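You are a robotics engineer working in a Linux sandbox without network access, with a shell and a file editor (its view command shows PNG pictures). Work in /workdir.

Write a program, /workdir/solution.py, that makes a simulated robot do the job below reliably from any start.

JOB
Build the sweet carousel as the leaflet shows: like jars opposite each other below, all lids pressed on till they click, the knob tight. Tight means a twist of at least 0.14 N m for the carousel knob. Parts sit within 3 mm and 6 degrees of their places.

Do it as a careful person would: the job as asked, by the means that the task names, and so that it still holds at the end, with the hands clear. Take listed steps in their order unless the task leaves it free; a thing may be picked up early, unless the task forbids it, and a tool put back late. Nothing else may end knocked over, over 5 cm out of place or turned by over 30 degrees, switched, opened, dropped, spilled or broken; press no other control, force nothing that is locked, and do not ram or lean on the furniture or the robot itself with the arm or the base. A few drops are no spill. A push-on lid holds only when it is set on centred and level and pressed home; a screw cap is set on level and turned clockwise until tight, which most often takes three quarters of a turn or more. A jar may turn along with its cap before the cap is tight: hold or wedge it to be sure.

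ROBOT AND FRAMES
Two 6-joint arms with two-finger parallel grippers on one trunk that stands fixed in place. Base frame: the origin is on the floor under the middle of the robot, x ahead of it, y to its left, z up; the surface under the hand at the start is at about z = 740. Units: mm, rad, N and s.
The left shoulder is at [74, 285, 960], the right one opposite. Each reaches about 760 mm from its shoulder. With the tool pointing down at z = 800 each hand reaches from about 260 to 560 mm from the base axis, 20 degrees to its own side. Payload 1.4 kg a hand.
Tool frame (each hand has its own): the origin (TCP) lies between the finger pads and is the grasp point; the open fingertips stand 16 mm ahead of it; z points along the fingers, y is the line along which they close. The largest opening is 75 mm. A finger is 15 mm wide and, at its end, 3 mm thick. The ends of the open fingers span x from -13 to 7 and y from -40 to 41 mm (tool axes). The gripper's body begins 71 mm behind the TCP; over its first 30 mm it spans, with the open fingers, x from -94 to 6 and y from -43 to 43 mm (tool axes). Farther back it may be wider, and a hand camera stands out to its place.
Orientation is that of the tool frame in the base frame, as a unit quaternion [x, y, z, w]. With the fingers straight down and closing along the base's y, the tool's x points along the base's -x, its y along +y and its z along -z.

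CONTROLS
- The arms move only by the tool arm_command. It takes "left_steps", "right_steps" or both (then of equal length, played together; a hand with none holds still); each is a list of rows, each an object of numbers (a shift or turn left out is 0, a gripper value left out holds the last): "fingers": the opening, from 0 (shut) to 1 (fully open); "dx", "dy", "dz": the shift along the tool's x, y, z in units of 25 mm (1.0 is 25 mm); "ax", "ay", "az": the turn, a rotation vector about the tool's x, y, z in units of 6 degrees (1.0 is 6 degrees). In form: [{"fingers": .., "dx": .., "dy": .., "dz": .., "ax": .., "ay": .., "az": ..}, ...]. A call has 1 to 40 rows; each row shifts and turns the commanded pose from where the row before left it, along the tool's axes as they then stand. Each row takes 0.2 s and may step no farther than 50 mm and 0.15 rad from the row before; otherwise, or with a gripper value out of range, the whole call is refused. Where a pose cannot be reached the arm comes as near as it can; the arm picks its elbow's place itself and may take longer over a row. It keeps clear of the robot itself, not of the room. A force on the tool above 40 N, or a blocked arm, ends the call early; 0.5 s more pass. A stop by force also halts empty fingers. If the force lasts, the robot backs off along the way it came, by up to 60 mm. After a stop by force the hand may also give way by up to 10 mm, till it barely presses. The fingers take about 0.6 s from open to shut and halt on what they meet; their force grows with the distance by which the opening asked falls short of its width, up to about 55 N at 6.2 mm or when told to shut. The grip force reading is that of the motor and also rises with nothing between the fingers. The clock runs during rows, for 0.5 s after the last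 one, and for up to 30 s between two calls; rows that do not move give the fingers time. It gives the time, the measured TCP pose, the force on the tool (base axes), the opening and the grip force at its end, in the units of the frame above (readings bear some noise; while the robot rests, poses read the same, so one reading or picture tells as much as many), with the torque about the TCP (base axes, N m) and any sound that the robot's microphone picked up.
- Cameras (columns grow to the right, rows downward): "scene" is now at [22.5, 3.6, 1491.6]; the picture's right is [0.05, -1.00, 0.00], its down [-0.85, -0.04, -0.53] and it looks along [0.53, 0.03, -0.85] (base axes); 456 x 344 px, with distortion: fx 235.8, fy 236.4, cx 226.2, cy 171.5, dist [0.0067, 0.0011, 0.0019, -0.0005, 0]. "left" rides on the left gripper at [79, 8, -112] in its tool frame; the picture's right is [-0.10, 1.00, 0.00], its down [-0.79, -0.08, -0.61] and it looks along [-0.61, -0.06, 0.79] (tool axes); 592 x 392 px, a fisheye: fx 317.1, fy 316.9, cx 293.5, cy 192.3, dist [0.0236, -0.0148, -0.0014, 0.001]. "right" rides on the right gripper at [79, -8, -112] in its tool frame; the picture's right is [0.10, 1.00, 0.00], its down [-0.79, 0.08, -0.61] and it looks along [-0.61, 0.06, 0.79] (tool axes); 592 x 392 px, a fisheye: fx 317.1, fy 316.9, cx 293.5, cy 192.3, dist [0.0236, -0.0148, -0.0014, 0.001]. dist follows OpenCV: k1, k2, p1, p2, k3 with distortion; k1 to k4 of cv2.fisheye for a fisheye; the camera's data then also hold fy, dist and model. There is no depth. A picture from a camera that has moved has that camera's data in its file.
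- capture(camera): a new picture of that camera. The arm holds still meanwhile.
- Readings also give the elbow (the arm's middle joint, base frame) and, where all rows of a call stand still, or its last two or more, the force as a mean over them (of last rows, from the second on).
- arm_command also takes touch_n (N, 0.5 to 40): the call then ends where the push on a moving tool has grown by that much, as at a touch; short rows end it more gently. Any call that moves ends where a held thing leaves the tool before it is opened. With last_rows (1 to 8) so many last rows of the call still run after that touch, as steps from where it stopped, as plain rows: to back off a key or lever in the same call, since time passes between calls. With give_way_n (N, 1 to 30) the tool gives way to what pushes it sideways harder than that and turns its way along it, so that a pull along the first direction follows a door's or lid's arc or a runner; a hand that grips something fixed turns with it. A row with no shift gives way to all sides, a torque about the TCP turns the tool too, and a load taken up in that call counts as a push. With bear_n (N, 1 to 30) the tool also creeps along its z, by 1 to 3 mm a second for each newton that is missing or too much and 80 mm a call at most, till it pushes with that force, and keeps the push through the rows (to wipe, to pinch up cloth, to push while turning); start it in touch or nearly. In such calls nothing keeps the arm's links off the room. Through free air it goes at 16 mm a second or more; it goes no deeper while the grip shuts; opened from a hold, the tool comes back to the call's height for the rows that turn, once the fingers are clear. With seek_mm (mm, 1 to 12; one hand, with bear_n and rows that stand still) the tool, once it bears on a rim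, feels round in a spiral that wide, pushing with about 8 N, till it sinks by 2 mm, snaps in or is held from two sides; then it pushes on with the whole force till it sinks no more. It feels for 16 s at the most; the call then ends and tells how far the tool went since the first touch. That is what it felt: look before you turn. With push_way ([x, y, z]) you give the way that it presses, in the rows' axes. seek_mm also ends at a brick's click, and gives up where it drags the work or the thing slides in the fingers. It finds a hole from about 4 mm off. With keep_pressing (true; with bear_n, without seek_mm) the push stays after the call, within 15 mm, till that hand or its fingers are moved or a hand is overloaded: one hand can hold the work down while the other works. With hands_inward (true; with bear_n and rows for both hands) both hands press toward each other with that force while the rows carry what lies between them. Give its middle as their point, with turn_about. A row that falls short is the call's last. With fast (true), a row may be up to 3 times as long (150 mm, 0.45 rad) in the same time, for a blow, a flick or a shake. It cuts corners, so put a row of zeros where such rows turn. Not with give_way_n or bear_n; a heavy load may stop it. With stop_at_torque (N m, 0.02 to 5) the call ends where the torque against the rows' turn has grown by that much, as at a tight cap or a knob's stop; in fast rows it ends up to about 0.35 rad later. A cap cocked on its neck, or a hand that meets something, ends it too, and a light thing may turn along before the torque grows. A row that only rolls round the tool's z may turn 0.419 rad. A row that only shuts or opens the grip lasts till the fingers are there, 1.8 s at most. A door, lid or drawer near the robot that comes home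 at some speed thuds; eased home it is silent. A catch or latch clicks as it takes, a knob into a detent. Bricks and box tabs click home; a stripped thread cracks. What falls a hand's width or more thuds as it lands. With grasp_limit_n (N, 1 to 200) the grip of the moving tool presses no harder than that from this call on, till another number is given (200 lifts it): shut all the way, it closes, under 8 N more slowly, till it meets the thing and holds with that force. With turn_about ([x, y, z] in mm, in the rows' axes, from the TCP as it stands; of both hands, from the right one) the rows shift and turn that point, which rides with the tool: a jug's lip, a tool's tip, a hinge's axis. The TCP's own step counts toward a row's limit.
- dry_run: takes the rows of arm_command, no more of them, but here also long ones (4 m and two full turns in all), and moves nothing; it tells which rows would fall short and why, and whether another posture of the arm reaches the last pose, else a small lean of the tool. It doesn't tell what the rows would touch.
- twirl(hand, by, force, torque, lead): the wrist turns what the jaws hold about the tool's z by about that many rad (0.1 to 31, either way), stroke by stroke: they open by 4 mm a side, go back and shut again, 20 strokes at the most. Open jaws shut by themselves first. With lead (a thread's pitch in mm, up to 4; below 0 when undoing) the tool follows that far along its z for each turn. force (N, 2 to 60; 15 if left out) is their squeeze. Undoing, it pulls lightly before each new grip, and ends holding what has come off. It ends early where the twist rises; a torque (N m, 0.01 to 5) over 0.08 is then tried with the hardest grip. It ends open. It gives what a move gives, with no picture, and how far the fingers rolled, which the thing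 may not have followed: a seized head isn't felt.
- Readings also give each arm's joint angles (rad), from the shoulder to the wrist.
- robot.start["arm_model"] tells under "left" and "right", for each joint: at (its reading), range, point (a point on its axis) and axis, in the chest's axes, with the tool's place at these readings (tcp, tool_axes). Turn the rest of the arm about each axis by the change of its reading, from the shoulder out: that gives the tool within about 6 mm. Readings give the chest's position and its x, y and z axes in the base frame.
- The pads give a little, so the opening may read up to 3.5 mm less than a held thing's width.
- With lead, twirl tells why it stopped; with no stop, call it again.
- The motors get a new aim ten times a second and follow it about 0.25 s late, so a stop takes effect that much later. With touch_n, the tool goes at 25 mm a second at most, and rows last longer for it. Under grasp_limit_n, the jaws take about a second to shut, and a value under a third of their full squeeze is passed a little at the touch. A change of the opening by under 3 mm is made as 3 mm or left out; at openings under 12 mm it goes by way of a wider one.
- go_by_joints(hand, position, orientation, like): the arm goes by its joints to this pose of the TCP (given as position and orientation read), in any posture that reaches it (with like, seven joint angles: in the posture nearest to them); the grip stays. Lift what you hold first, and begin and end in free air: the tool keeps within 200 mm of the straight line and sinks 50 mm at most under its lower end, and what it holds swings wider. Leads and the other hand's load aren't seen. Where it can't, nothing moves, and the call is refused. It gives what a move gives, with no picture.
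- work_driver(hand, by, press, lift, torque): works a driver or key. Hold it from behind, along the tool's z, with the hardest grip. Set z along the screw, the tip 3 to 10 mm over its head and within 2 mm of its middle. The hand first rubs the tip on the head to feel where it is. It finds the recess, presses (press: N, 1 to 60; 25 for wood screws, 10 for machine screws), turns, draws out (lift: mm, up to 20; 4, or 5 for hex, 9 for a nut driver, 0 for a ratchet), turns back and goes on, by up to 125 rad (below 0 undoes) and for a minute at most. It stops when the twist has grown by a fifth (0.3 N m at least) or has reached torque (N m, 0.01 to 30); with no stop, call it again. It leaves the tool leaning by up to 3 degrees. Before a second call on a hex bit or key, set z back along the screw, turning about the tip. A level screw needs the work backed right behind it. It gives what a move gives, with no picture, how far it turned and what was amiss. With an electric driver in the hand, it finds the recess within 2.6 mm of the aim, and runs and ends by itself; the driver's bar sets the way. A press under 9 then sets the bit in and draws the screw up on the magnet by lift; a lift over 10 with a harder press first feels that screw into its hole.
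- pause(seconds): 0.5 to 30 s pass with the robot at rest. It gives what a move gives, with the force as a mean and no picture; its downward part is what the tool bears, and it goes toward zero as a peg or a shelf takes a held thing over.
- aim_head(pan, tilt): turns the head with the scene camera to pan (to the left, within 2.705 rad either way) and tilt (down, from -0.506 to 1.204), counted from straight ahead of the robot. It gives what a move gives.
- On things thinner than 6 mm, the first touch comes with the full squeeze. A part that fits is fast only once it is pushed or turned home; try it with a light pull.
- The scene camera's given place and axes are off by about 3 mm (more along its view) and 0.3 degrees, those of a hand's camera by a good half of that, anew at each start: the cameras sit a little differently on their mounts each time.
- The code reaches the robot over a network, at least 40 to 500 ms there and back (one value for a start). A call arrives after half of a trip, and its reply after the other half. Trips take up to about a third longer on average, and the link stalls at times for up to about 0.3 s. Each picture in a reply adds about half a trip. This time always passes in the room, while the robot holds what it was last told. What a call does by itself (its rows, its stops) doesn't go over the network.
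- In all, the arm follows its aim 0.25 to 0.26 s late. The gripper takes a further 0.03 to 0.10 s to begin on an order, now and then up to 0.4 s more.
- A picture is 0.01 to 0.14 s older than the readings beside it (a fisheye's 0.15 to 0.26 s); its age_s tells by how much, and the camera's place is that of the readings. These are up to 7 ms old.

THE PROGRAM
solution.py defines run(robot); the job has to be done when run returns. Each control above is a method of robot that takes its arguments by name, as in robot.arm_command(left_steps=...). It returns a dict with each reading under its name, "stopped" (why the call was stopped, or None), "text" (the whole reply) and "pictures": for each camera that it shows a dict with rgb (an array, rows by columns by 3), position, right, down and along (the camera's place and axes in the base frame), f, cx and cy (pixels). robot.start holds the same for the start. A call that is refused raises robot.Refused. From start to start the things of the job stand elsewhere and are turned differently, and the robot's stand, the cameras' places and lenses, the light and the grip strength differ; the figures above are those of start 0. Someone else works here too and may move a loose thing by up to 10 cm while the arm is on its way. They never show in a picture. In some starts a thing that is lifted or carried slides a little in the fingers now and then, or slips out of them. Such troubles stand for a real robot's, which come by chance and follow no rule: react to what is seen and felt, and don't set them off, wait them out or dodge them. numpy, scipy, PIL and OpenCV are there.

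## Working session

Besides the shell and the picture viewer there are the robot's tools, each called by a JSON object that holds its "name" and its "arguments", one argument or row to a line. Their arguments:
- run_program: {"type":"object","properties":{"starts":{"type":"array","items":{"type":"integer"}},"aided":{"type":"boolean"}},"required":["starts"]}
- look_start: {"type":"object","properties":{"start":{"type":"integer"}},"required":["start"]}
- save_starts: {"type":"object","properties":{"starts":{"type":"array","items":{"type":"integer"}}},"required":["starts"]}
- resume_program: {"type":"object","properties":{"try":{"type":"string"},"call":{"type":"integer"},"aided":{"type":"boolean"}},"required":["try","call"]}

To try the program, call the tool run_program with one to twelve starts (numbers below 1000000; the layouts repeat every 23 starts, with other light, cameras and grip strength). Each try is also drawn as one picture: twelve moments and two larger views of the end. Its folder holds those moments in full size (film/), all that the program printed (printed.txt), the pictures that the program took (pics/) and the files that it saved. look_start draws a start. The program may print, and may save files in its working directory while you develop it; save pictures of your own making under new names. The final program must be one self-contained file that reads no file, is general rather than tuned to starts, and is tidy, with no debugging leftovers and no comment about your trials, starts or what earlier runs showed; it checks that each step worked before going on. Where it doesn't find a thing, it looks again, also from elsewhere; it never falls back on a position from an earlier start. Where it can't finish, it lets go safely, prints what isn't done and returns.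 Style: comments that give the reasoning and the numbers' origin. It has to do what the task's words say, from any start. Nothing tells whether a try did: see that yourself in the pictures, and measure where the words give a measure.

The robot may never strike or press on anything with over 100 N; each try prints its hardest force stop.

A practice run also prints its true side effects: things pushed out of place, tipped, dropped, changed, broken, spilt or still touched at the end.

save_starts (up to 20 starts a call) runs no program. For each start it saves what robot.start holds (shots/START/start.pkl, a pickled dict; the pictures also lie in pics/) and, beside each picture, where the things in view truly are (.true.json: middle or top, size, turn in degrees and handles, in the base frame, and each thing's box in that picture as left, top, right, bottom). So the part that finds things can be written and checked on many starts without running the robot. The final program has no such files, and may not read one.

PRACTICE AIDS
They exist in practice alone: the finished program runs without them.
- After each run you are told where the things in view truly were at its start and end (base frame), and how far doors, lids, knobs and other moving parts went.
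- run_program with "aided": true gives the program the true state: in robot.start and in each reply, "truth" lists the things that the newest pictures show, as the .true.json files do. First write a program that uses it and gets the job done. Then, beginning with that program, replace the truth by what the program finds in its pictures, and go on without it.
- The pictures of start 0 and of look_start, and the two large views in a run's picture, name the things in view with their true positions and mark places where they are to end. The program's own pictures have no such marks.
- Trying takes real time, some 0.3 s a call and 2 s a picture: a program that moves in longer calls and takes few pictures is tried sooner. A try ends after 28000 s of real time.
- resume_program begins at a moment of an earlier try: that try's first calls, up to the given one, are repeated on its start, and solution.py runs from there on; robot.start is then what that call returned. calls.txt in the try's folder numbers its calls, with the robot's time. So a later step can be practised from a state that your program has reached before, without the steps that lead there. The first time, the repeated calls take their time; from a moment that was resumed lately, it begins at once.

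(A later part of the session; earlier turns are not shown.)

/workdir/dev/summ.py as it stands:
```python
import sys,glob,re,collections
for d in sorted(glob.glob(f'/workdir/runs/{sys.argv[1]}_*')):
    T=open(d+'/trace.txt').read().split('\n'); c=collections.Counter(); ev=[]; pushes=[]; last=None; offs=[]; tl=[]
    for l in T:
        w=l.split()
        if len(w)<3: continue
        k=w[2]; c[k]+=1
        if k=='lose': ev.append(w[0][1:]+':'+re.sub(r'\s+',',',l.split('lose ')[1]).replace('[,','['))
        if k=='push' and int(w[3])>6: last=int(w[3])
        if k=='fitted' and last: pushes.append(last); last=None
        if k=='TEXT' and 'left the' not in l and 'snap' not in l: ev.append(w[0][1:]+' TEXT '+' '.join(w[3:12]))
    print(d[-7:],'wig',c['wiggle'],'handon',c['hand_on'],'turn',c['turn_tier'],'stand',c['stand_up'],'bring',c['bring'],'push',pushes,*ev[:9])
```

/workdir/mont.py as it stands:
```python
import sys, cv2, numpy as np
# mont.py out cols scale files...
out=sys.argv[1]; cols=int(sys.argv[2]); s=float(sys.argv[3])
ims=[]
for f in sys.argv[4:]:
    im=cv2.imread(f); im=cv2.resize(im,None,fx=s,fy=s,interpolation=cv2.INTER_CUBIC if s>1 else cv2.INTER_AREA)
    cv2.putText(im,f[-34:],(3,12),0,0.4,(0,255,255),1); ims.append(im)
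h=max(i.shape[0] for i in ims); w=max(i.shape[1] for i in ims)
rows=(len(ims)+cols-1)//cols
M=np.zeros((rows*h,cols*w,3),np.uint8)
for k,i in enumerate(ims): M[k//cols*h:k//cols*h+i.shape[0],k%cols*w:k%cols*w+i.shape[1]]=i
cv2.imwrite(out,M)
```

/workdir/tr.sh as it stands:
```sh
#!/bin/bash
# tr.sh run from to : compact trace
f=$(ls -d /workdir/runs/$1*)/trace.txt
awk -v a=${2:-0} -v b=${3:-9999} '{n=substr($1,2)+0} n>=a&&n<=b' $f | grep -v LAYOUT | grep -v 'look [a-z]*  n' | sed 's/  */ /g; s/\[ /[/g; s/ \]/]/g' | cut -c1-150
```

{"name": "run_program", "arguments": {
  "starts": [130,139,141,142,143,144,145,146,147,148,149,150],
  "aided": true
}}

```text
start 130: the program ran to its end; ended at 1470 s after 635 calls; force stops 0; side effects: none; picture: runs/057_start130/film.png
truly, at the start (base frame, mm): carousel foot middle [601.0, 144.0, 850.0], turned -94.0 degrees; nylon washer middle [365.0, -63.0, 744.0], turned 138.0 degrees; large carousel tier middle [487.0, 540.0, 755.0], turned -72.0 degrees; lemon drop jar middle [590.0, 273.0, 774.0], turned 5.0 degrees; grape drop jar middle [557.0, -46.0, 774.0], turned 11.0 degrees; lemon drop jar middle [650.0, -94.0, 774.0], turned -15.0 degrees; grape drop jar middle [618.0, -172.0, 774.0], turned -90.0 degrees; small carousel tier middle [416.0, 307.0, 770.0], turned -92.0 degrees; mint drop jar middle [411.0, 39.0, 768.0], turned 131.0 degrees; mint drop jar middle [407.0, -138.0, 768.0], turned 161.0 degrees; mint drop jar middle [578.0, -312.0, 768.0], turned -99.0 degrees; spindle sleeve middle [547.0, 361.0, 777.0], turned 9.0 degrees; large jar lid middle [471.0, 139.0, 747.0], turned 0.0 degrees; large jar lid middle [330.0, 147.0, 747.0], turned -165.0 degrees; large jar lid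 middle [473.0, -65.0, 747.0], turned 13.0 degrees; large jar lid middle [638.0, 17.0, 747.0], turned -137.0 degrees
truly, at the end (base frame, mm): large carousel tier middle [601.0, 144.0, 798.0], turned -59.0 degrees; lemon drop jar middle [539.0, 160.0, 820.0], turned 130.0 degrees; grape drop jar middle [586.0, 80.0, 820.0], turned 150.0 degrees; grape drop jar middle [617.0, 205.0, 820.0], turned 132.0 degrees; small carousel tier middle [601.0, 144.0, 918.0], turned 97.0 degrees; mint drop jar middle [633.0, 186.0, 919.0], turned 69.0 degrees; mint drop jar middle [622.0, 96.0, 919.0], turned 10.0 degrees; mint drop jar middle [549.0, 152.0, 919.0], turned -92.0 degrees; large jar lid middle [586.0, 80.0, 853.0], turned 125.0 degrees; large jar lid middle [617.0, 205.0, 854.0], turned -87.0 degrees; large jar lid middle [539.0, 160.0, 853.0], turned -144.0 degrees; small jar lid middle [633.0, 186.0, 947.0], turned 176.0 degrees; small jar lid middle [622.0, 96.0, 946.0], turned -124.0 degrees; small jar lid middle [549.0, 152.0, 946.0], turned 50.0 degrees; carousel knob middle [601.0, 144.0, 965.0], turned 64.0 degrees
635 1470s end

start 139: the program ran to its end; ended at 1623 s after 618 calls; force stops 0; side effects: none; picture: runs/057_start139/film.png
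truly, at the start (base frame, mm): carousel foot middle [455.0, 7.0, 850.0], turned -95.0 degrees; nylon washer middle [295.0, -109.0, 744.0], turned -68.0 degrees; large carousel tier middle [393.0, 415.0, 755.0], turned 43.0 degrees; lemon drop jar middle [468.0, -126.0, 774.0], turned -102.0 degrees; grape drop jar middle [508.0, -234.0, 774.0], turned -65.0 degrees; lemon drop jar middle [474.0, -326.0, 774.0], turned -92.0 degrees; grape drop jar middle [503.0, -420.0, 774.0], turned -88.0 degrees; small carousel tier middle [260.0, 171.0, 770.0], turned -89.0 degrees; mint drop jar middle [359.0, -117.0, 768.0], turned 169.0 degrees; mint drop jar middle [332.0, -476.0, 768.0], turned -106.0 degrees; mint drop jar middle [395.0, -242.0, 768.0], turned -63.0 degrees; spindle sleeve middle [437.0, 209.0, 777.0], turned -53.0 degrees; large jar lid middle [293.0, -211.0, 747.0], turned -4.0 degrees; large jar lid middle [277.0, 17.0, 747.0], turned 21.0 degrees; large jar lid middle [386.0, -349.0, 747.0], turned 34.0 degrees; large jar lid middle [225.0, -294.0, 747.0], turned -180.0 degrees
truly, at the end (base frame, mm): large carousel tier middle [456.0, 7.0, 798.0], turned -2.0 degrees; lemon drop jar middle [502.0, 51.0, 821.0], turned 58.0 degrees; lemon drop jar middle [410.0, -37.0, 820.0], turned -53.0 degrees; grape drop jar middle [413.0, 53.0, 820.0], turned -71.0 degrees; small carousel tier middle [456.0, 7.0, 918.0], turned 59.0 degrees; mint drop jar middle [507.0, 21.0, 919.0], turned 10.0 degrees; mint drop jar middle [420.0, 46.0, 919.0], turned -70.0 degrees; mint drop jar middle [440.0, -44.0, 919.0], turned 82.0 degrees; large jar lid middle [413.0, 53.0, 854.0], turned -75.0 degrees; large jar lid middle [409.0, -37.0, 853.0], turned 154.0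 degrees; small jar lid middle [440.0, -45.0, 946.0], turned 169.0 degrees; small jar lid middle [507.0, 21.0, 947.0], turned 74.0 degrees; small jar lid middle [420.0, 46.0, 947.0], turned -118.0 degrees; carousel knob middle [455.0, 7.0, 965.0], turned -3.0 degrees
264 639s Trying again, as the hand stopped short of the white lid.
313 750s Trying again, as the left arm was stopped: stopped in row 7 (left hand): the held thing left the tool; the commanded pose is now the measured one.
618 1623s end

start 141: the program ran to its end; ended at 1555 s after 604 calls; force stops 0; side effects: none; picture: runs/057_start141/film.png
truly, at the start (base frame, mm): carousel foot middle [510.0, 93.0, 850.0], turned -88.0 degrees; nylon washer middle [306.0, 11.0, 744.0], turned -45.0 degrees; large carousel tier middle [418.0, 506.0, 755.0], turned 83.0 degrees; lemon drop jar middle [503.0, -133.0, 774.0], turned 49.0 degrees; grape drop jar middle [595.0, -141.0, 774.0], turned -25.0 degrees; lemon drop jar middle [598.0, -240.0, 774.0], turned -69.0 degrees; grape drop jar middle [486.0, -358.0, 774.0], turned -95.0 degrees; small carousel tier middle [400.0, 280.0, 770.0], turned -84.0 degrees; mint drop jar middle [539.0, -48.0, 768.0], turned -94.0 degrees; mint drop jar middle [410.0, -219.0, 768.0], turned -158.0 degrees; mint drop jar middle [501.0, -255.0, 768.0], turned -138.0 degrees; spindle sleeve middle [676.0, 73.0, 777.0], turned -28.0 degrees; large jar lid middle [377.0, 126.0, 747.0], turned 54.0 degrees; large jar lid middle [404.0, -136.0, 747.0], turned 153.0 degrees; large jar lid middle [360.0, -302.0, 747.0], turned -67.0 degrees; large jar lid middle [309.0, -140.0, 747.0], turned 62.0 degrees
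truly, at the end (base frame, mm): large carousel tier middle [511.0, 92.0, 798.0], turned 99.0 degrees; lemon drop jar middle [458.0, 130.0, 820.0], turned 106.0 degrees; grape drop jar middle [475.0, 40.0, 820.0], turned 16.0 degrees; grape drop jar middle [549.0, 144.0, 820.0], turned 141.0 degrees; small carousel tier middle [511.0, 93.0, 918.0], turned -34.0 degrees; mint drop jar middle [550.0, 127.0, 919.0], turned 124.0 degrees; mint drop jar middle [462.0, 110.0, 919.0], turned -44.0 degrees; mint drop jar middle [522.0, 41.0, 919.0], turned 25.0 degrees; large jar lid middle [475.0, 40.0, 853.0], turned 96.0 degrees; large jar lid middle [458.0, 130.0, 853.0], turned 102.0 degrees; small jar lid middle [522.0, 41.0, 947.0], turned 30.0 degrees; small jar lid middle [462.0, 110.0, 946.0], turned 69.0 degrees; small jar lid middle [550.0, 127.0, 946.0], turned -83.0 degrees; carousel knob middle [510.0, 93.0, 965.0], turned 173.0 degrees
604 1555s end

start 142: the program ran to its end; ended at 1395 s after 587 calls; force stops 0; side effects: none; picture: runs/057_start142/film.png
truly, at the start (base frame, mm): carousel foot middle [493.0, 33.0, 850.0], turned -83.0 degrees; nylon washer middle [296.0, 106.0, 744.0], turned -81.0 degrees; large carousel tier middle [383.0, 448.0, 755.0], turned 173.0 degrees; lemon drop jar middle [466.0, -118.0, 774.0], turned -90.0 degrees; grape drop jar middle [626.0, 32.0, 774.0], turned 99.0 degrees; lemon drop jar middle [375.0, -158.0, 774.0], turned 129.0 degrees; grape drop jar middle [538.0, -306.0, 774.0], turned -62.0 degrees; small carousel tier middle [336.0, 226.0, 770.0], turned -91.0 degrees; mint drop jar middle [543.0, -141.0, 768.0], turned -23.0 degrees; mint drop jar middle [460.0, -209.0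, 768.0], turned -101.0 degrees; mint drop jar middle [418.0, -433.0, 768.0], turned -130.0 degrees; spindle sleeve middle [486.0, 182.0, 777.0], turned -131.0 degrees; large jar lid middle [239.0, -146.0, 747.0], turned 161.0 degrees; large jar lid middle [276.0, -234.0, 747.0], turned -167.0 degrees; large jar lid middle [500.0, -407.0, 747.0], turned -166.0 degrees; large jar lid middle [277.0, -308.0, 747.0], turned 44.0 degrees
truly, at the end (base frame, mm): carousel foot middle [493.0, 33.0, 850.0], turned -84.0 degrees; large carousel tier middle [494.0, 33.0, 798.0], turned 161.0 degrees; lemon drop jar middle [551.0, 61.0, 821.0], turned 73.0 degrees; grape drop jar middle [466.0, 90.0, 820.0], turned 115.0 degrees; lemon drop jar middle [436.0, 4.0, 820.0], turned -159.0 degrees; grape drop jar middle [521.0, -23.0, 820.0], turned 3.0 degrees; small carousel tier middle [494.0, 33.0, 918.0], turned 29.0 degrees; mint drop jar middle [545.0, 20.0, 919.0], turned -177.0 degrees; mint drop jar middle [457.0, -3.0, 919.0], turned 28.0 degrees; mint drop jar middle [482.0, 84.0, 919.0], turned -130.0 degrees; spindle sleeve middle [493.0, 33.0, 850.0], turned -153.0 degrees; large jar lid middle [466.0, 90.0, 853.0], turned -55.0 degrees; large jar lid middle [551.0, 61.0, 854.0], turned 35.0 degrees; large jar lid middle [436.0, 4.0, 853.0], turned 148.0 degrees; small jar lid middle [545.0, 20.0, 947.0], turned 112.0 degrees; small jar lid middle [482.0, 84.0, 947.0], turned -121.0 degrees
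51 144s Once more, as the washer catches on its way down.
587 1395s end

start 143: the program ran to its end; ended at 1812 s after 641 calls; force stops 0; side effects: none; picture: runs/057_start143/film.png
truly, at the start (base frame, mm): carousel foot middle [577.0, 131.0, 850.0], turned -85.0 degrees; nylon washer middle [541.0, 268.0, 744.0], turned -108.0 degrees; large carousel tier middle [500.0, 548.0, 755.0], turned -11.0 degrees; lemon drop jar middle [760.0, 120.0, 774.0], turned 173.0 degrees; grape drop jar middle [651.0, -133.0, 774.0], turned -84.0 degrees; lemon drop jar middle [508.0, -308.0, 774.0], turned -53.0 degrees; grape drop jar middle [648.0, -284.0, 774.0], turned -95.0 degrees; small carousel tier middle [415.0, 325.0, 770.0], turned -88.0 degrees; mint drop jar middle [567.0, -2.0, 768.0], turned -101.0 degrees; mint drop jar middle [407.0, -258.0, 768.0], turned -152.0 degrees; mint drop jar middle [526.0, -198.0, 768.0], turned -174.0 degrees; spindle sleeve middle [610.0, -70.0, 777.0], turned -144.0 degrees; large jar lid middle [429.0, -133.0, 747.0], turned 130.0 degrees; large jar lid middle [331.0, -61.0, 747.0], turned -70.0 degrees; large jar lid middle [328.0, 25.0, 747.0], turned -174.0 degrees; large jar lid middle [404.0, 35.0, 747.0], turned -12.0 degrees
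truly, at the end (base frame, mm): large carousel tier middle [578.0, 131.0, 798.0], turned 29.0 degrees; grape drop jar middle [596.0, 191.0, 821.0], turned -141.0 degrees; lemon drop jar middle [517.0, 149.0, 820.0], turned -37.0 degrees; grape drop jar middle [561.0, 69.0, 820.0], turned -14.0 degrees; small carousel tier middle [578.0, 131.0, 918.0], turned 140.0 degrees; mint drop jar middle [535.0, 101.0, 919.0], turned -133.0 degrees; mint drop jar middle [625.0, 109.0, 919.0], turned 103.0 degrees; mint drop jar middle [574.0, 183.0, 919.0], turned 173.0 degrees; large jar lid middle [561.0, 69.0, 853.0], turned 67.0 degrees; large jar lid middle [517.0, 149.0, 853.0], turned -52.0 degrees; small jar lid middle [625.0, 109.0, 947.0], turned -145.0 degrees; small jar lid middle [535.0, 101.0, 946.0], turned -73.0 degrees; small jar lid middle [574.0, 183.0, 947.0], turned 172.0 degrees; carousel knob middle [577.0, 131.0, 965.0], turned -66.0 degrees
641 1811s end

start 144: the program ran to its end; ended at 1606 s after 653 calls; force stops 0; side effects: none; picture: runs/057_start144/film.png
truly, at the start (base frame, mm): carousel foot middle [609.0, 93.0, 850.0], turned -88.0 degrees; nylon washer middle [633.0, 321.0, 744.0], turned -161.0 degrees; large carousel tier middle [513.0, 498.0, 755.0], turned 109.0 degrees; lemon drop jar middle [604.0, -44.0, 774.0], turned -155.0 degrees; grape drop jar middle [641.0, -141.0, 774.0], turned -102.0 degrees; lemon drop jar middle [655.0, -241.0, 774.0], turned -78.0 degrees; grape drop jar middle [662.0, -351.0, 774.0], turned -50.0 degrees; small carousel tier middle [416.0, 274.0, 770.0], turned -91.0 degrees; mint drop jar middle [555.0, -296.0, 768.0], turned -21.0 degrees; mint drop jar middle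 [530.0, -137.0, 768.0], turned -85.0 degrees; mint drop jar middle [546.0, -204.0, 768.0], turned -89.0 degrees; spindle sleeve middle [456.0, 27.0, 777.0], turned -36.0 degrees; large jar lid middle [426.0, 99.0, 747.0], turned -74.0 degrees; large jar lid middle [499.0, -60.0, 747.0], turned 110.0 degrees; large jar lid middle [408.0, -304.0, 747.0], turned 142.0 degrees; large jar lid middle [552.0, -407.0, 747.0], turned 128.0 degrees
truly, at the end (base frame, mm): large carousel tier middle [610.0, 93.0, 798.0], turned 12.0 degrees; grape drop jar middle [644.0, 146.0, 820.0], turned 138.0 degrees; lemon drop jar middle [556.0, 127.0, 820.0], turned -129.0 degrees; grape drop jar middle [576.0, 41.0, 820.0], turned -81.0 degrees; small carousel tier middle [610.0, 93.0, 918.0], turned -162.0 degrees; mint drop jar middle [612.0, 41.0, 920.0], turned 82.0 degrees; mint drop jar middle [561.0, 116.0, 919.0], turned -82.0 degrees; mint drop jar middle [654.0, 121.0, 919.0], turned -152.0 degrees; large jar lid middle [575.0, 41.0, 854.0], turned -170.0 degrees; large jar lid middle [556.0, 127.0, 853.0], turned 73.0 degrees; small jar lid middle [612.0, 41.0, 947.0], turned 107.0 degrees; small jar lid middle [561.0, 116.0, 946.0], turned -34.0 degrees; small jar lid middle [654.0, 121.0, 946.0], turned 177.0 degrees; carousel knob middle [609.0, 93.0, 965.0], turned -139.0 degrees
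653 1606s end

start 145: the program ran to its end; ended at 1725 s after 675 calls; force stops 0; side effects: none; picture: runs/057_start145/film.png
truly, at the start (base frame, mm): carousel foot middle [502.0, 162.0, 850.0], turned -85.0 degrees; nylon washer middle [292.0, 140.0, 744.0], turned 88.0 degrees; large carousel tier middle [418.0, 495.0, 755.0], turned -73.0 degrees; lemon drop jar middle [443.0, 22.0, 774.0], turned -167.0 degrees; grape drop jar middle [458.0, -82.0, 774.0], turned -166.0 degrees; lemon drop jar middle [567.0, -154.0, 774.0], turned -99.0 degrees; grape drop jar middle [533.0, -253.0, 774.0], turned 93.0 degrees; small carousel tier middle [312.0, 290.0, 770.0], turned -87.0 degrees; mint drop jar middle [555.0, 300.0, 768.0], turned -49.0 degrees; mint drop jar middle [264.0, -71.0, 768.0], turned -167.0 degrees; mint drop jar middle [390.0, -197.0, 768.0], turned 68.0 degrees; spindle sleeve middle [373.0, 105.0, 777.0], turned -180.0 degrees; large jar lid middle [538.0, 9.0, 747.0], turned 89.0 degrees; large jar lid middle [531.0, -341.0, 747.0], turned -101.0 degrees; large jar lid middle [342.0, -66.0, 747.0], turned 21.0 degrees; large jar lid middle [249.0, -173.0, 747.0], turned -145.0 degrees
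truly, at the end (base frame, mm): large carousel tier middle [503.0, 162.0, 798.0], turned -146.0 degrees; lemon drop jar middle [491.0, 100.0, 820.0], turned -104.0 degrees; grape drop jar middle [441.0, 175.0, 820.0], turned -114.0 degrees; lemon drop jar middle [515.0, 224.0, 820.0], turned -58.0 degrees; small carousel tier middle [503.0, 162.0, 918.0], turned -147.0 degrees; mint drop jar middle [520.0, 112.0, 919.0], turned 164.0 degrees; mint drop jar middle [539.0, 201.0, 919.0], turned 159.0 degrees; mint drop jar middle [452.0, 174.0, 919.0], turned 57.0 degrees; large jar lid middle [491.0, 100.0, 853.0], turned 171.0 degrees; large jar lid middle [441.0, 175.0, 853.0], turned -161.0 degrees; large jar lid middle [515.0, 224.0, 853.0], turned 60.0 degrees; small jar lid middle [520.0, 112.0, 947.0], turned 105.0 degrees; small jar lid middle [452.0, 174.0, 946.0], turned -123.0 degrees; small jar lid middle [539.0, 201.0, 947.0], turned 124.0 degrees; carousel knob middle [502.0, 162.0, 965.0], turned -17.0 degrees
62 192s Once more, as the washer doesn't show in the hand.
66 196s Once more, as the washer doesn't show in the hand.
72 204s Trying again, as the washer doesn't show in the hand.
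523 1368s Trying again, as the left arm was stopped: stopped in row 6 (left hand): the held thing left the tool; the commanded pose is now the measured one.
675 1725s end

start 146: the program ran to its end; ended at 1364 s after 567 calls; force stops 0; side effects: none; picture: runs/057_start146/film.png
truly, at the start (base frame, mm): carousel foot middle [496.0, 92.0, 850.0], turned -90.0 degrees; nylon washer middle [365.0, 24.0, 744.0], turned -129.0 degrees; large carousel tier middle [458.0, 442.0, 755.0], turned -82.0 degrees; lemon drop jar middle [539.0, -41.0, 774.0], turned -97.0 degrees; grape drop jar middle [564.0, -152.0, 774.0], turned -105.0 degrees; lemon drop jar middle [527.0, -241.0, 774.0], turned 127.0 degrees; grape drop jar middle [532.0, -368.0, 774.0], turned 166.0 degrees; small carousel tier middle [325.0, 268.0, 770.0], turned -90.0 degrees; mint drop jar middle [450.0, -56.0, 768.0], turned 123.0 degrees; mint drop jar middle [446.0, -187.0, 768.0], turned -17.0 degrees; mint drop jar middle [348.0, -80.0, 768.0], turned 172.0 degrees; spindle sleeve middle [464.0, 210.0, 777.0], turned 120.0 degrees; large jar lid middle [246.0, -127.0, 747.0], turned -180.0 degrees; large jar lid middle [251.0, 127.0, 747.0], turned -34.0 degrees; large jar lid middle [235.0, -35.0, 747.0], turned -80.0 degrees; large jar lid middle [442.0, -278.0, 747.0], turned -101.0 degrees
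truly, at the end (base frame, mm): carousel foot middle [496.0, 92.0, 850.0], turned -90.0 degrees; large carousel tier middle [496.0, 92.0, 798.0], turned -155.0 degrees; lemon drop jar middle [518.0, 151.0, 821.0], turned 105.0 degrees; grape drop jar middle [556.0, 70.0, 821.0], turned 81.0 degrees; lemon drop jar middle [473.0, 32.0, 820.0], turned -135.0 degrees; grape drop jar middle [436.0, 113.0, 820.0], turned 179.0 degrees; small carousel tier middle [496.0, 93.0, 918.0], turned 32.0 degrees; mint drop jar middle [482.0, 142.0, 919.0], turned 69.0 degrees; mint drop jar middle [548.0, 81.0, 920.0], turned -174.0 degrees; mint drop jar middle [461.0, 54.0, 919.0], turned -59.0 degrees; spindle sleeve middle [496.0, 92.0, 850.0], turned 141.0 degrees; large jar lid middle [518.0, 151.0, 854.0], turned 60.0 degrees; large jar lid middle [473.0, 32.0, 853.0], turned 120.0 degrees; large jar lid middle [436.0, 113.0, 853.0], turned 74.0 degrees; small jar lid middle [548.0, 81.0, 947.0], turned -49.0 degrees; small jar lid middle [482.0, 142.0, 948.0], turned -75.0 degrees
567 1364s end

start 147: the program ran to its end; ended at 1423 s after 585 calls; force stops 0; side effects: none; picture: runs/057_start147/film.png
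truly, at the start (base frame, mm): carousel foot middle [553.0, 153.0, 850.0], turned -89.0 degrees; nylon washer middle [547.0, 353.0, 744.0], turned -149.0 degrees; large carousel tier middle [414.0, 558.0, 755.0], turned -88.0 degrees; lemon drop jar middle [593.0, 0.0, 774.0], turned -111.0 degrees; grape drop jar middle [604.0, -90.0, 774.0], turned -83.0 degrees; lemon drop jar middle [523.0, -102.0, 774.0], turned 1.0 degrees; grape drop jar middle [489.0, -341.0, 774.0], turned -4.0 degrees; small carousel tier middle [420.0, 348.0, 770.0], turned -92.0 degrees; mint drop jar middle [423.0, 25.0, 768.0], turned 37.0 degrees; mint drop jar middle [357.0, 137.0, 768.0], turned 81.0 degrees; mint drop jar middle [538.0, -240.0, 768.0], turned 36.0 degrees; spindle sleeve middle [321.0, 27.0, 777.0], turned -162.0 degrees; large jar lid middle [373.0, -216.0, 747.0], turned 98.0 degrees; large jar lid middle [313.0, -307.0, 747.0], turned -35.0 degrees; large jar lid middle [366.0, -71.0, 747.0], turned 124.0 degrees; large jar lid middle [399.0, -283.0, 747.0], turned -91.0 degrees
truly, at the end (base frame, mm): large carousel tier middle [554.0, 153.0, 798.0], turned -149.0 degrees; grape drop jar middle [570.0, 214.0, 821.0], turned -76.0 degrees; lemon drop jar middle [492.0, 169.0, 820.0], turned 41.0 degrees; grape drop jar middle [537.0, 92.0, 820.0], turned 93.0 degrees; small carousel tier middle [554.0, 153.0, 918.0], turned -23.0 degrees; mint drop jar middle [574.0, 105.0, 919.0], turned -149.0 degrees; mint drop jar middle [502.0, 162.0, 919.0], turned 168.0 degrees; mint drop jar middle [586.0, 195.0, 920.0], turned -41.0 degrees; large jar lid middle [493.0, 169.0, 855.0], turned -68.0 degrees; large jar lid middle [537.0, 92.0, 853.0], turned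 -115.0 degrees; large jar lid middle [570.0, 214.0, 854.0], turned -165.0 degrees; small jar lid middle [502.0, 162.0, 946.0], turned 109.0 degrees; small jar lid middle [574.0, 105.0, 946.0], turned -28.0 degrees; small jar lid middle [586.0, 195.0, 947.0], turned -116.0 degrees; carousel knob middle [553.0, 153.0, 965.0], turned -8.0 degrees
585 1423s end

start 148: the program ran to its end; ended at 1413 s after 578 calls; force stops 0; side effects: none; picture: runs/057_start148/film.png
truly, at the start (base frame, mm): carousel foot middle [470.0, 50.0, 850.0], turned -90.0 degrees; nylon washer middle [315.0, 95.0, 744.0], turned 76.0 degrees; large carousel tier middle [422.0, 396.0, 755.0], turned -73.0 degrees; lemon drop jar middle [555.0, -83.0, 774.0], turned -97.0 degrees; grape drop jar middle [424.0, -413.0, 774.0], turned -140.0 degrees; lemon drop jar middle [493.0, -260.0, 774.0], turned 6.0 degrees; grape drop jar middle [455.0, -76.0, 774.0], turned -101.0 degrees; small carousel tier middle [325.0, 218.0, 770.0], turned -90.0 degrees; mint drop jar middle [431.0, -168.0, 768.0], turned 91.0 degrees; mint drop jar middle [672.0, 60.0, 768.0], turned 70.0 degrees; mint drop jar middle [563.0, -388.0, 768.0], turned -35.0 degrees; spindle sleeve middle [301.0, -12.0, 777.0], turned -123.0 degrees; large jar lid middle [222.0, 29.0, 747.0], turned 54.0 degrees; large jar lid middle [252.0, -234.0, 747.0], turned -116.0 degrees; large jar lid middle [376.0, -324.0, 747.0], turned -178.0 degrees; large jar lid middle [282.0, -120.0, 747.0], turned -10.0 degrees
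truly, at the end (base frame, mm): carousel foot middle [470.0, 50.0, 850.0], turned -90.0 degrees; large carousel tier middle [471.0, 50.0, 798.0], turned -83.0 degrees; lemon drop jar middle [511.0, 100.0, 820.0], turned 98.0 degrees; grape drop jar middle [521.0, 12.0, 820.0], turned 13.0 degrees; lemon drop jar middle [432.0, 0.0, 820.0], turned 17.0 degrees; grape drop jar middle [420.0, 90.0, 820.0], turned -144.0 degrees; small carousel tier middle [471.0, 50.0, 918.0], turned -85.0 degrees; mint drop jar middle [453.0, 99.0, 919.0], turned 96.0 degrees; mint drop jar middle [523.0, 42.0, 919.0], turned -92.0 degrees; mint drop jar middle [436.0, 8.0, 919.0], turned 11.0 degrees; spindle sleeve middle [470.0, 50.0, 850.0], turned -131.0 degrees; large jar lid middle [432.0, 0.0, 853.0], turned -167.0 degrees; large jar lid middle [420.0, 89.0, 854.0], turned 40.0 degrees; large jar lid middle [511.0, 100.0, 854.0], turned 51.0 degrees; small jar lid middle [453.0, 99.0, 947.0], turned -23.0 degrees; small jar lid middle [523.0, 42.0, 946.0], turned -84.0 degrees
578 1413s end

start 149: the program ran to its end; ended at 1589 s after 676 calls; force stops 0; side effects: none; picture: runs/057_start149/film.png
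truly, at the start (base frame, mm): carousel foot middle [403.0, 474.0, 850.0], turned -45.0 degrees; nylon washer middle [353.0, 241.0, 744.0], turned -66.0 degrees; large carousel tier middle [101.0, 752.0, 755.0], turned 21.0 degrees; lemon drop jar middle [598.0, 422.0, 774.0], turned -129.0 degrees; grape drop jar middle [498.0, 304.0, 774.0], turned -113.0 degrees; lemon drop jar middle [655.0, 314.0, 774.0], turned -39.0 degrees; grape drop jar middle [661.0, 114.0, 774.0], turned -109.0 degrees; small carousel tier middle [190.0, 510.0, 770.0], turned -41.0 degrees; mint drop jar middle [506.0, 561.0, 768.0], turned -130.0 degrees; mint drop jar middle [741.0, 266.0, 768.0], turned -125.0 degrees; mint drop jar middle [573.0, 345.0, 768.0], turned -54.0 degrees; spindle sleeve middle [521.0, 437.0, 777.0], turned 39.0 degrees; large jar lid middle [403.0, 206.0, 747.0], turned -131.0 degrees; large jar lid middle [293.0, 398.0, 747.0], turned -146.0 degrees; large jar lid middle [587.0, 230.0, 747.0], turned 21.0 degrees; large jar lid middle [449.0, 119.0, 747.0], turned -14.0 degrees
truly, at the end (base frame, mm): large carousel tier middle [404.0, 474.0, 798.0], turned -108.0 degrees; grape drop jar middle [376.0, 531.0, 820.0], turned -121.0 degrees; lemon drop jar middle [346.0, 445.0, 820.0], turned -62.0 degrees; grape drop jar middle [433.0, 418.0, 820.0], turned 38.0 degrees; small carousel tier middle [404.0, 474.0, 918.0], turned -105.0 degrees; mint drop jar middle [358.0, 449.0, 919.0], turned -49.0 degrees; mint drop jar middle [450.0, 449.0, 919.0], turned 65.0 degrees; mint drop jar middle [403.0, 528.0, 919.0], turned -47.0 degrees; large jar lid middle [346.0, 445.0, 853.0], turned -36.0 degrees; large jar lid middle [376.0, 530.0, 854.0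], turned 178.0 degrees; large jar lid middle [433.0, 418.0, 853.0], turned 151.0 degrees; small jar lid middle [450.0, 449.0, 946.0], turned -30.0 degrees; small jar lid middle [358.0, 449.0, 946.0], turned 72.0 degrees; small jar lid middle [403.0, 527.0, 947.0], turned -119.0 degrees; carousel knob middle [403.0, 474.0, 965.0], turned -157.0 degrees
47 149s Starting although it can't find the large tier.
676 1589s end

start 150: the program ran to its end; ended at 1460 s after 629 calls; force stops 0; side effects: none; picture: runs/057_start150/film.png
truly, at the start (base frame, mm): carousel foot middle [547.0, 164.0, 850.0], turned -93.0 degrees; nylon washer middle [553.0, -79.0, 744.0], turned -2.0 degrees; large carousel tier middle [523.0, 490.0, 755.0], turned -82.0 degrees; lemon drop jar middle [615.0, 28.0, 774.0], turned -83.0 degrees; grape drop jar middle [526.0, 6.0, 774.0], turned -178.0 degrees; lemon drop jar middle [380.0, -214.0, 774.0], turned -170.0 degrees; grape drop jar middle [605.0, -159.0, 774.0], turned 70.0 degrees; small carousel tier middle [359.0, 303.0, 770.0], turned -93.0 degrees; mint drop jar middle [290.0, 12.0, 768.0], turned 94.0 degrees; mint drop jar middle [525.0, -244.0, 768.0], turned -79.0 degrees; mint drop jar middle [508.0, -164.0, 768.0], turned -160.0 degrees; spindle sleeve middle [688.0, 172.0, 777.0], turned -43.0 degrees; large jar lid middle [436.0, 39.0, 747.0], turned 39.0 degrees; large jar lid middle [401.0, 165.0, 747.0], turned -108.0 degrees; large jar lid middle [400.0, -48.0, 747.0], turned -95.0 degrees; large jar lid middle [614.0, -257.0, 747.0], turned -163.0 degrees
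truly, at the end (base frame, mm): large carousel tier middle [549.0, 164.0, 798.0], turned -148.0 degrees; lemon drop jar middle [563.0, 226.0, 820.0], turned -135.0 degrees; grape drop jar middle [488.0, 179.0, 820.0], turned -145.0 degrees; lemon drop jar middle [534.0, 103.0, 820.0], turned -96.0 degrees; small carousel tier middle [549.0, 165.0, 918.0], turned -24.0 degrees; mint drop jar middle [569.0, 116.0, 919.0], turned -85.0 degrees; mint drop jar middle [581.0, 206.0, 919.0], turned -157.0 degrees; mint drop jar middle [497.0, 174.0, 919.0], turned -50.0 degrees; large jar lid middle [533.0, 103.0, 853.0], turned 148.0 degrees; large jar lid middle [487.0, 179.0, 853.0], turned 1.0 degrees; large jar lid middle [563.0, 226.0, 854.0], turned 110.0 degrees; small jar lid middle [569.0, 116.0, 947.0], turned -49.0 degrees; small jar lid middle [496.0, 174.0, 946.0], turned 114.0 degrees; small jar lid middle [581.0, 206.0, 947.0], turned 155.0 degrees; carousel knob middle [548.0, 164.0, 965.0], turned -95.0 degrees
336 746s Trying again, as the left arm was stopped: stopped in row 7 (left hand): the held thing left the tool; the commanded pose is now the measured one.
629 1460s end
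```

```bash
cd /workdir && python dev/summ.py 057 | cut -c1-200; echo; head -70 runs/057_start149/trace.txt | cut -c1-190
```

```text
tart130 wig 6 handon 1 turn 9 stand 0 bring 20 push [17, 17, 17, 17, 17, 17, 17] 16:ss0[385,-451,740]
tart139 wig 2 handon 1 turn 4 stand 1 bring 22 push [17, 17, 17, 21, 17, 17, 17] 258 TEXT right hand out of reach, approached as far as 261 TEXT right hand out of reach, approached as far as 262 TEXT 
tart141 wig 2 handon 1 turn 6 stand 0 bring 20 push [21, 17, 17, 17, 17, 17, 17]
tart142 wig 8 handon 1 turn 4 stand 0 bring 20 push [17, 17, 17, 17, 17, 17, 17]
tart143 wig 2 handon 1 turn 10 stand 0 bring 20 push [21, 17, 17, 21, 17, 17, 17] 11:ss0[380,-241,740]
tart144 wig 2 handon 0 turn 12 stand 0 bring 20 push [17, 17, 17, 17, 17, 17, 19] 18:ww0[635,322,740]
tart145 wig 4 handon 1 turn 7 stand 0 bring 22 push [21, 21, 21, 17, 17, 17, 17] 17:mj2[596,326,740] 395:mj2[285,-48,763] 524:mj0[548,305,795]
tart146 wig 2 handon 1 turn 5 stand 0 bring 21 push [20, 21, 17, 17, 17, 17, 17]
tart147 wig 5 handon 0 turn 7 stand 0 bring 19 push [21, 17, 17, 17, 17, 17, 17]
tart148 wig 2 handon 1 turn 5 stand 0 bring 20 push [17, 17, 17, 17, 17, 17, 17]
tart149 wig 3 handon 2 turn 10 stand 0 bring 21 push [17, 21, 21, 21, 17, 17, 17]
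tart150 wig 2 handon 2 turn 7 stand 1 bring 22 push [17, 21, 17, 17, 17, 17, 17] 6:ss0[286,18,740] 337:ss0[557,332,796]

[4 13s]   look scene st0:0.9/0*999 ff0:1.0/0*999 bl0:1.0/0*999 bl1:1.0/0*999 bl2:1.0/0*999 gj0:0.9/0*999 gj1:0.9/0*999 lj0:1.0/0*999 lj1:1.0/0*999 mj0:0.9/0*999 mj1:0.8/0*999 mj2:0.6/0*999 w
[6 25s]   look left  n 15
[8 29s]   look left  n 9
[12 47s]   look right  n 16
[14 50s]   look right  n 13
[15 50s]   look scene  n 13
[18 65s]   look scene  n 18
[20 74s]   look left  n 8
[22 80s]   look left  n 4
[24 84s]   look left ff0:1.0/0*6 n 2
[26 89s]   look left ff0:1.0/13*5 kk0:1.0/12 ss0:1.0/8 n 13
[28 94s]   look left  n 10
[31 110s]   look right  n 17
[33 115s]   look right  n 11
[35 119s]   look right  n 2
[37 124s]   look right  n 4
[39 130s]   look right  n 6
[43 143s]   look scene  n 19
[46 147s]   look scene  n 19
[47 149s] PRINT Starting although it can't find the large tier.
[47 149s] LAYOUT [('small tier', [194.0, 509.0]), ('foot', [407.0, 472.0]), ('blue lid', [219.0, 345.0]), ('blue lid', [725.0, 178.0]), ('blue lid', [601.0, 45.0]), ('grape jar', [664.0, 109
[47 149s] CHECKPOINT 0
[47 149s] hand_on mj1[510 558 740] left 25 left 38 ()
[47 149s] bring left mj1[510 558 740] 25 seat[546 115 740]
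[49 164s]   look left  n 5
[51 166s]   look left  n 6
[52 169s]   reach left miss [ 1.1 -0.6  1.2] hd -7 down 25 q3 1.35 err[ 3.9 -3.3  0.5] t0
[57 184s]   look left mj1:1.0/2 n 5
[57 184s]   inspect [-2.7  0.8 28.5] sd 0.00 tilt 0.4 err[ 1.8 -3.3  1. ] t1 
[59 188s]   lower [-1.7  0.1  0.2] hd 0 q3 1.36
[61 191s] bring left ww0[356 238 740] 50 seat[408 471 775]
[63 200s]   look left  n 16
[65 203s]   look left  n 14
[66 205s]   reach left miss [-1.   0.9 -1.5] hd 31 down 50 q3 2.79 err[ 3.  -2.8  0. ] t0
[70 214s]   look left ww0:0.7/0 n 5
[70 214s]   inspect [ -1.4   2.4 217.4] sd 0.92 tilt 0.1 err[ 4.  -2.2  1.4] t0 err[ 4.4 -2.7  0.5] t0
[72 217s]   look left ff0:0.5/0 ww0:0.8/0 n 8
[73 217s]   look scene  n 18
[73 217s]   inspect [  0.6  -0.1 195.9] sd 0.81 tilt 0.1 err[ 4.9 -1.9  0.9] t0 err[ 4.4 -2.8  0.5] t0
[74 219s]   in [  0.   -1.4 178.6]
[76 224s]   wiggle [ 2.6  1.  -1.6]
[77 228s]   wiggle [-1.3  0.2 -4.7]
[77 228s]   in [  0.7   0.2 166.2]
[78 231s]   lower [ 1.4  1.1 79.7] hd 0 q3 2.47
[81 234s]   look left  n 9
[83 238s]   look left wl3:0.0/0 lt0:0.9/0*999 n 10
[83 238s]   fitted ww0 [0.9 0.2 0.3] tilt 0.5 share 0.98 err[ 3.6 -3.7  0.3] t0
[83 238s] PRINT Done the washer
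[83 238s] CHECKPOINT 1
[84 238s]   look scene  n 18
[86 245s]   look left  n 1
[86 245s] bring left lt0[105 752 740] 56 seat[407 471 783]
[88 253s]   look left  n 1
[90 255s]   look left  n 1
[91 257s]   reach left miss [1.3 0.4 0.6] hd 0 down 56 q3 2.36 err[ 4.4 -0.4  0. ] t0
[95 269s]   look left lt0:0.9/0 n 3
[96 269s]   look scene lt0:0.9/0 n 20
[96 269s]   inspect [  0.6  -1.2 209.2] sd 0.50 tilt 0.3 err[ 3.7 -2.3  0.2] t0 err[ 4.  -3.   0.5] t0
[98 272s]   look left lt0:0.6/0 n 4
[99 272s]   look scene lt0:0.9/0 n 20
[99 272s]   inspect [ -0.5   1.2 185.8] sd 0.44 tilt 0.1 err[ 3.6 -2.8  0.8] t0 err[ 4.1 -3.   0.5] t0
[102 277s]   in [  0.7  -0.8 168.5]
[103 279s]   in [  0.1  -0.1 157.1]
[104 284s]   lower [-0.2  0.  -0. ] hd 0 q3 2.66
[107 288s]   look left lt0:0.6/1 n 9
[107 288s]   fitted lt0 [ 0.1 -0.3  0. ] tilt 0.2 share 0.58 err[ 3.1 -2.2  0. ] t0
[107 288s] PRINT Done the large tier
[107 288s] CHECKPOINT 2
[107 288s] bring left gj1[501 301 740] 38 seat[343 462 786]
[109 298s]   look left  n 14
```

```bash
cd /workdir && ./tr.sh 057_start145 14 100 | cut -c1-220
```

```text
[17 63s] lose mj2[596 326 740]
[17 63s] look left lt0:1.0/12 mj2:0.0/14! n 4
[31 101s] look left mj2:0.7/0*514 wl0:0.5/0 n 16
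[34 115s] look right wl1:0.0/0 n 15
[34 115s] CHECKPOINT 0
[34 115s] hand_on ww0[297 139 740] left 32 left 50
[34 115s] bring left ww0[297 139 740] 32 seat[451 330 740]
[40 146s] look left wl2:0.6/1 n 10
[41 148s] reach left miss [1. -0.9 -0.8] hd -14 down 32 q3 2.71 err[4.6 -0.7 0.] t0
[45 157s] look left ww0:0.8/1 n 6
[45 157s] inspect [-0.8 -1.3 30.2] sd 0.00 tilt 0.1 err[3.5 0.2 0.2] t0 
[47 161s] lower [2.1 1.6 0.1] hd -7 q3 2.28
[49 165s] bring left ww0[453 332 740] 50 seat[507 162 775]
[54 178s] reach left miss [-0.3 -2.1 -0.3] hd -31 down 50 q3 2.44 err[2.8 -0. 0.] t0
[58 187s] look left ww0:0.5/0 n 5
[58 187s] inspect [-1.5 -0.4 215.5] sd 0.79 tilt 0.2 err[3.4 0.8 0.5] t0 err[4.9 0.2 0.5] t0
[60 190s] look left ww0:0.0/0 n 4
[61 190s] look scene mj2:0.0/0 n 17
[61 190s] inspect [-0.9 -0.1 191.7] sd 0.77 tilt 0.2 err[4. 1.1 0.7] t0 err[4.9 0.2 0.5] t0
[61 190s] lower [-0.9 -0.1 191.7] hd -0 q3 1.88
[62 192s] PRINT Once more, as the washer doesn't show in the hand.
[64 194s] look left ww0:0.0/5 n 4
[65 194s] look scene mj2:0.0/0 n 18
[65 194s] inspect [-0.8 0.5 216.9] sd 0.77 tilt 0.3 err[3.1 0.7 0.9] t0 err[4.8 0.2 0.5] t0
[65 194s] lower [-0.8 0.5 216.9] hd -0 q3 1.79
[66 196s] PRINT Once more, as the washer doesn't show in the hand.
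[68 198s] look left ww0:0.6/0 n 5
[68 198s] inspect [-0.2 0.2 216.7] sd 0.74 tilt 0.3 err[3.6 1.4 0.7] t0 err[4.8 0.2 0.5] t0
[70 201s] look left ww0:0.0/0 n 3
[71 201s] look scene mj2:0.0/0 n 17
[71 201s] inspect [-1.1 0.3 193.2] sd 0.72 tilt 0.3 err[3.7 0.5 1.2] t0 err[4.8 0.2 0.5] t0
[71 201s] lower [-1.1 0.3 193.2] hd -0 q3 1.88
[72 204s] PRINT Trying again, as the washer doesn't show in the hand.
[75 212s] look left wl1:0.0/0 ww0:0.9/0 n 13
[75 212s] inspect [-0.8 0.6 29.1] sd 0.00 tilt 0.4 err[4.5 0.1 0.1] t0 
[77 216s] lower [1. -1.4 -0.4] hd 7 q3 2.38
[79 220s] bring left ww0[377 4 740] 50 seat[507 162 775]
[81 225s] look left wl2:0.0/0 wl3:0.5/0 n 15
[83 228s] look left wl1:0.0/0 n 13
[84 230s] reach left miss [1.5 -0.4 0.3] hd -0 down 50 q3 2.38 err[5.2 0.4 0.] t0
[88 240s] look left ww0:0.6/0 n 5
[88 240s] inspect [-1. 0.2 217.3] sd 0.74 tilt 0.3 err[2.7 0.6 0.3] t0 err[4.7 0.4 0.5] t0
[90 243s] look left ww0:0.5/0 n 5
[91 243s] look scene mj2:0.0/0 n 17
[91 243s] inspect [-0.2 -0.8 194.3] sd 0.70 tilt 0.3 err[2.5 0.6 1.3] t0 err[4.7 0.4 0.5] t0
[97 256s] wiggle [-1.7 0.1 -7.2]
[97 256s] in [-3.8 0.2 176.7]
[99 261s] wiggle [4.2 -0.9 -1.4]
[100 264s] wiggle [0.7 -0.4 -3.6]
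[100 264s] in [2.8 -0.3 167.4]
```

```bash
cd /workdir && python mont.py v/a.png 3 0.55 runs/057_start149/o0{04,08,22,24,43,83}.jpg runs/057_start145/o0{58,60,90}.jpg
```

```text
(no output)
```

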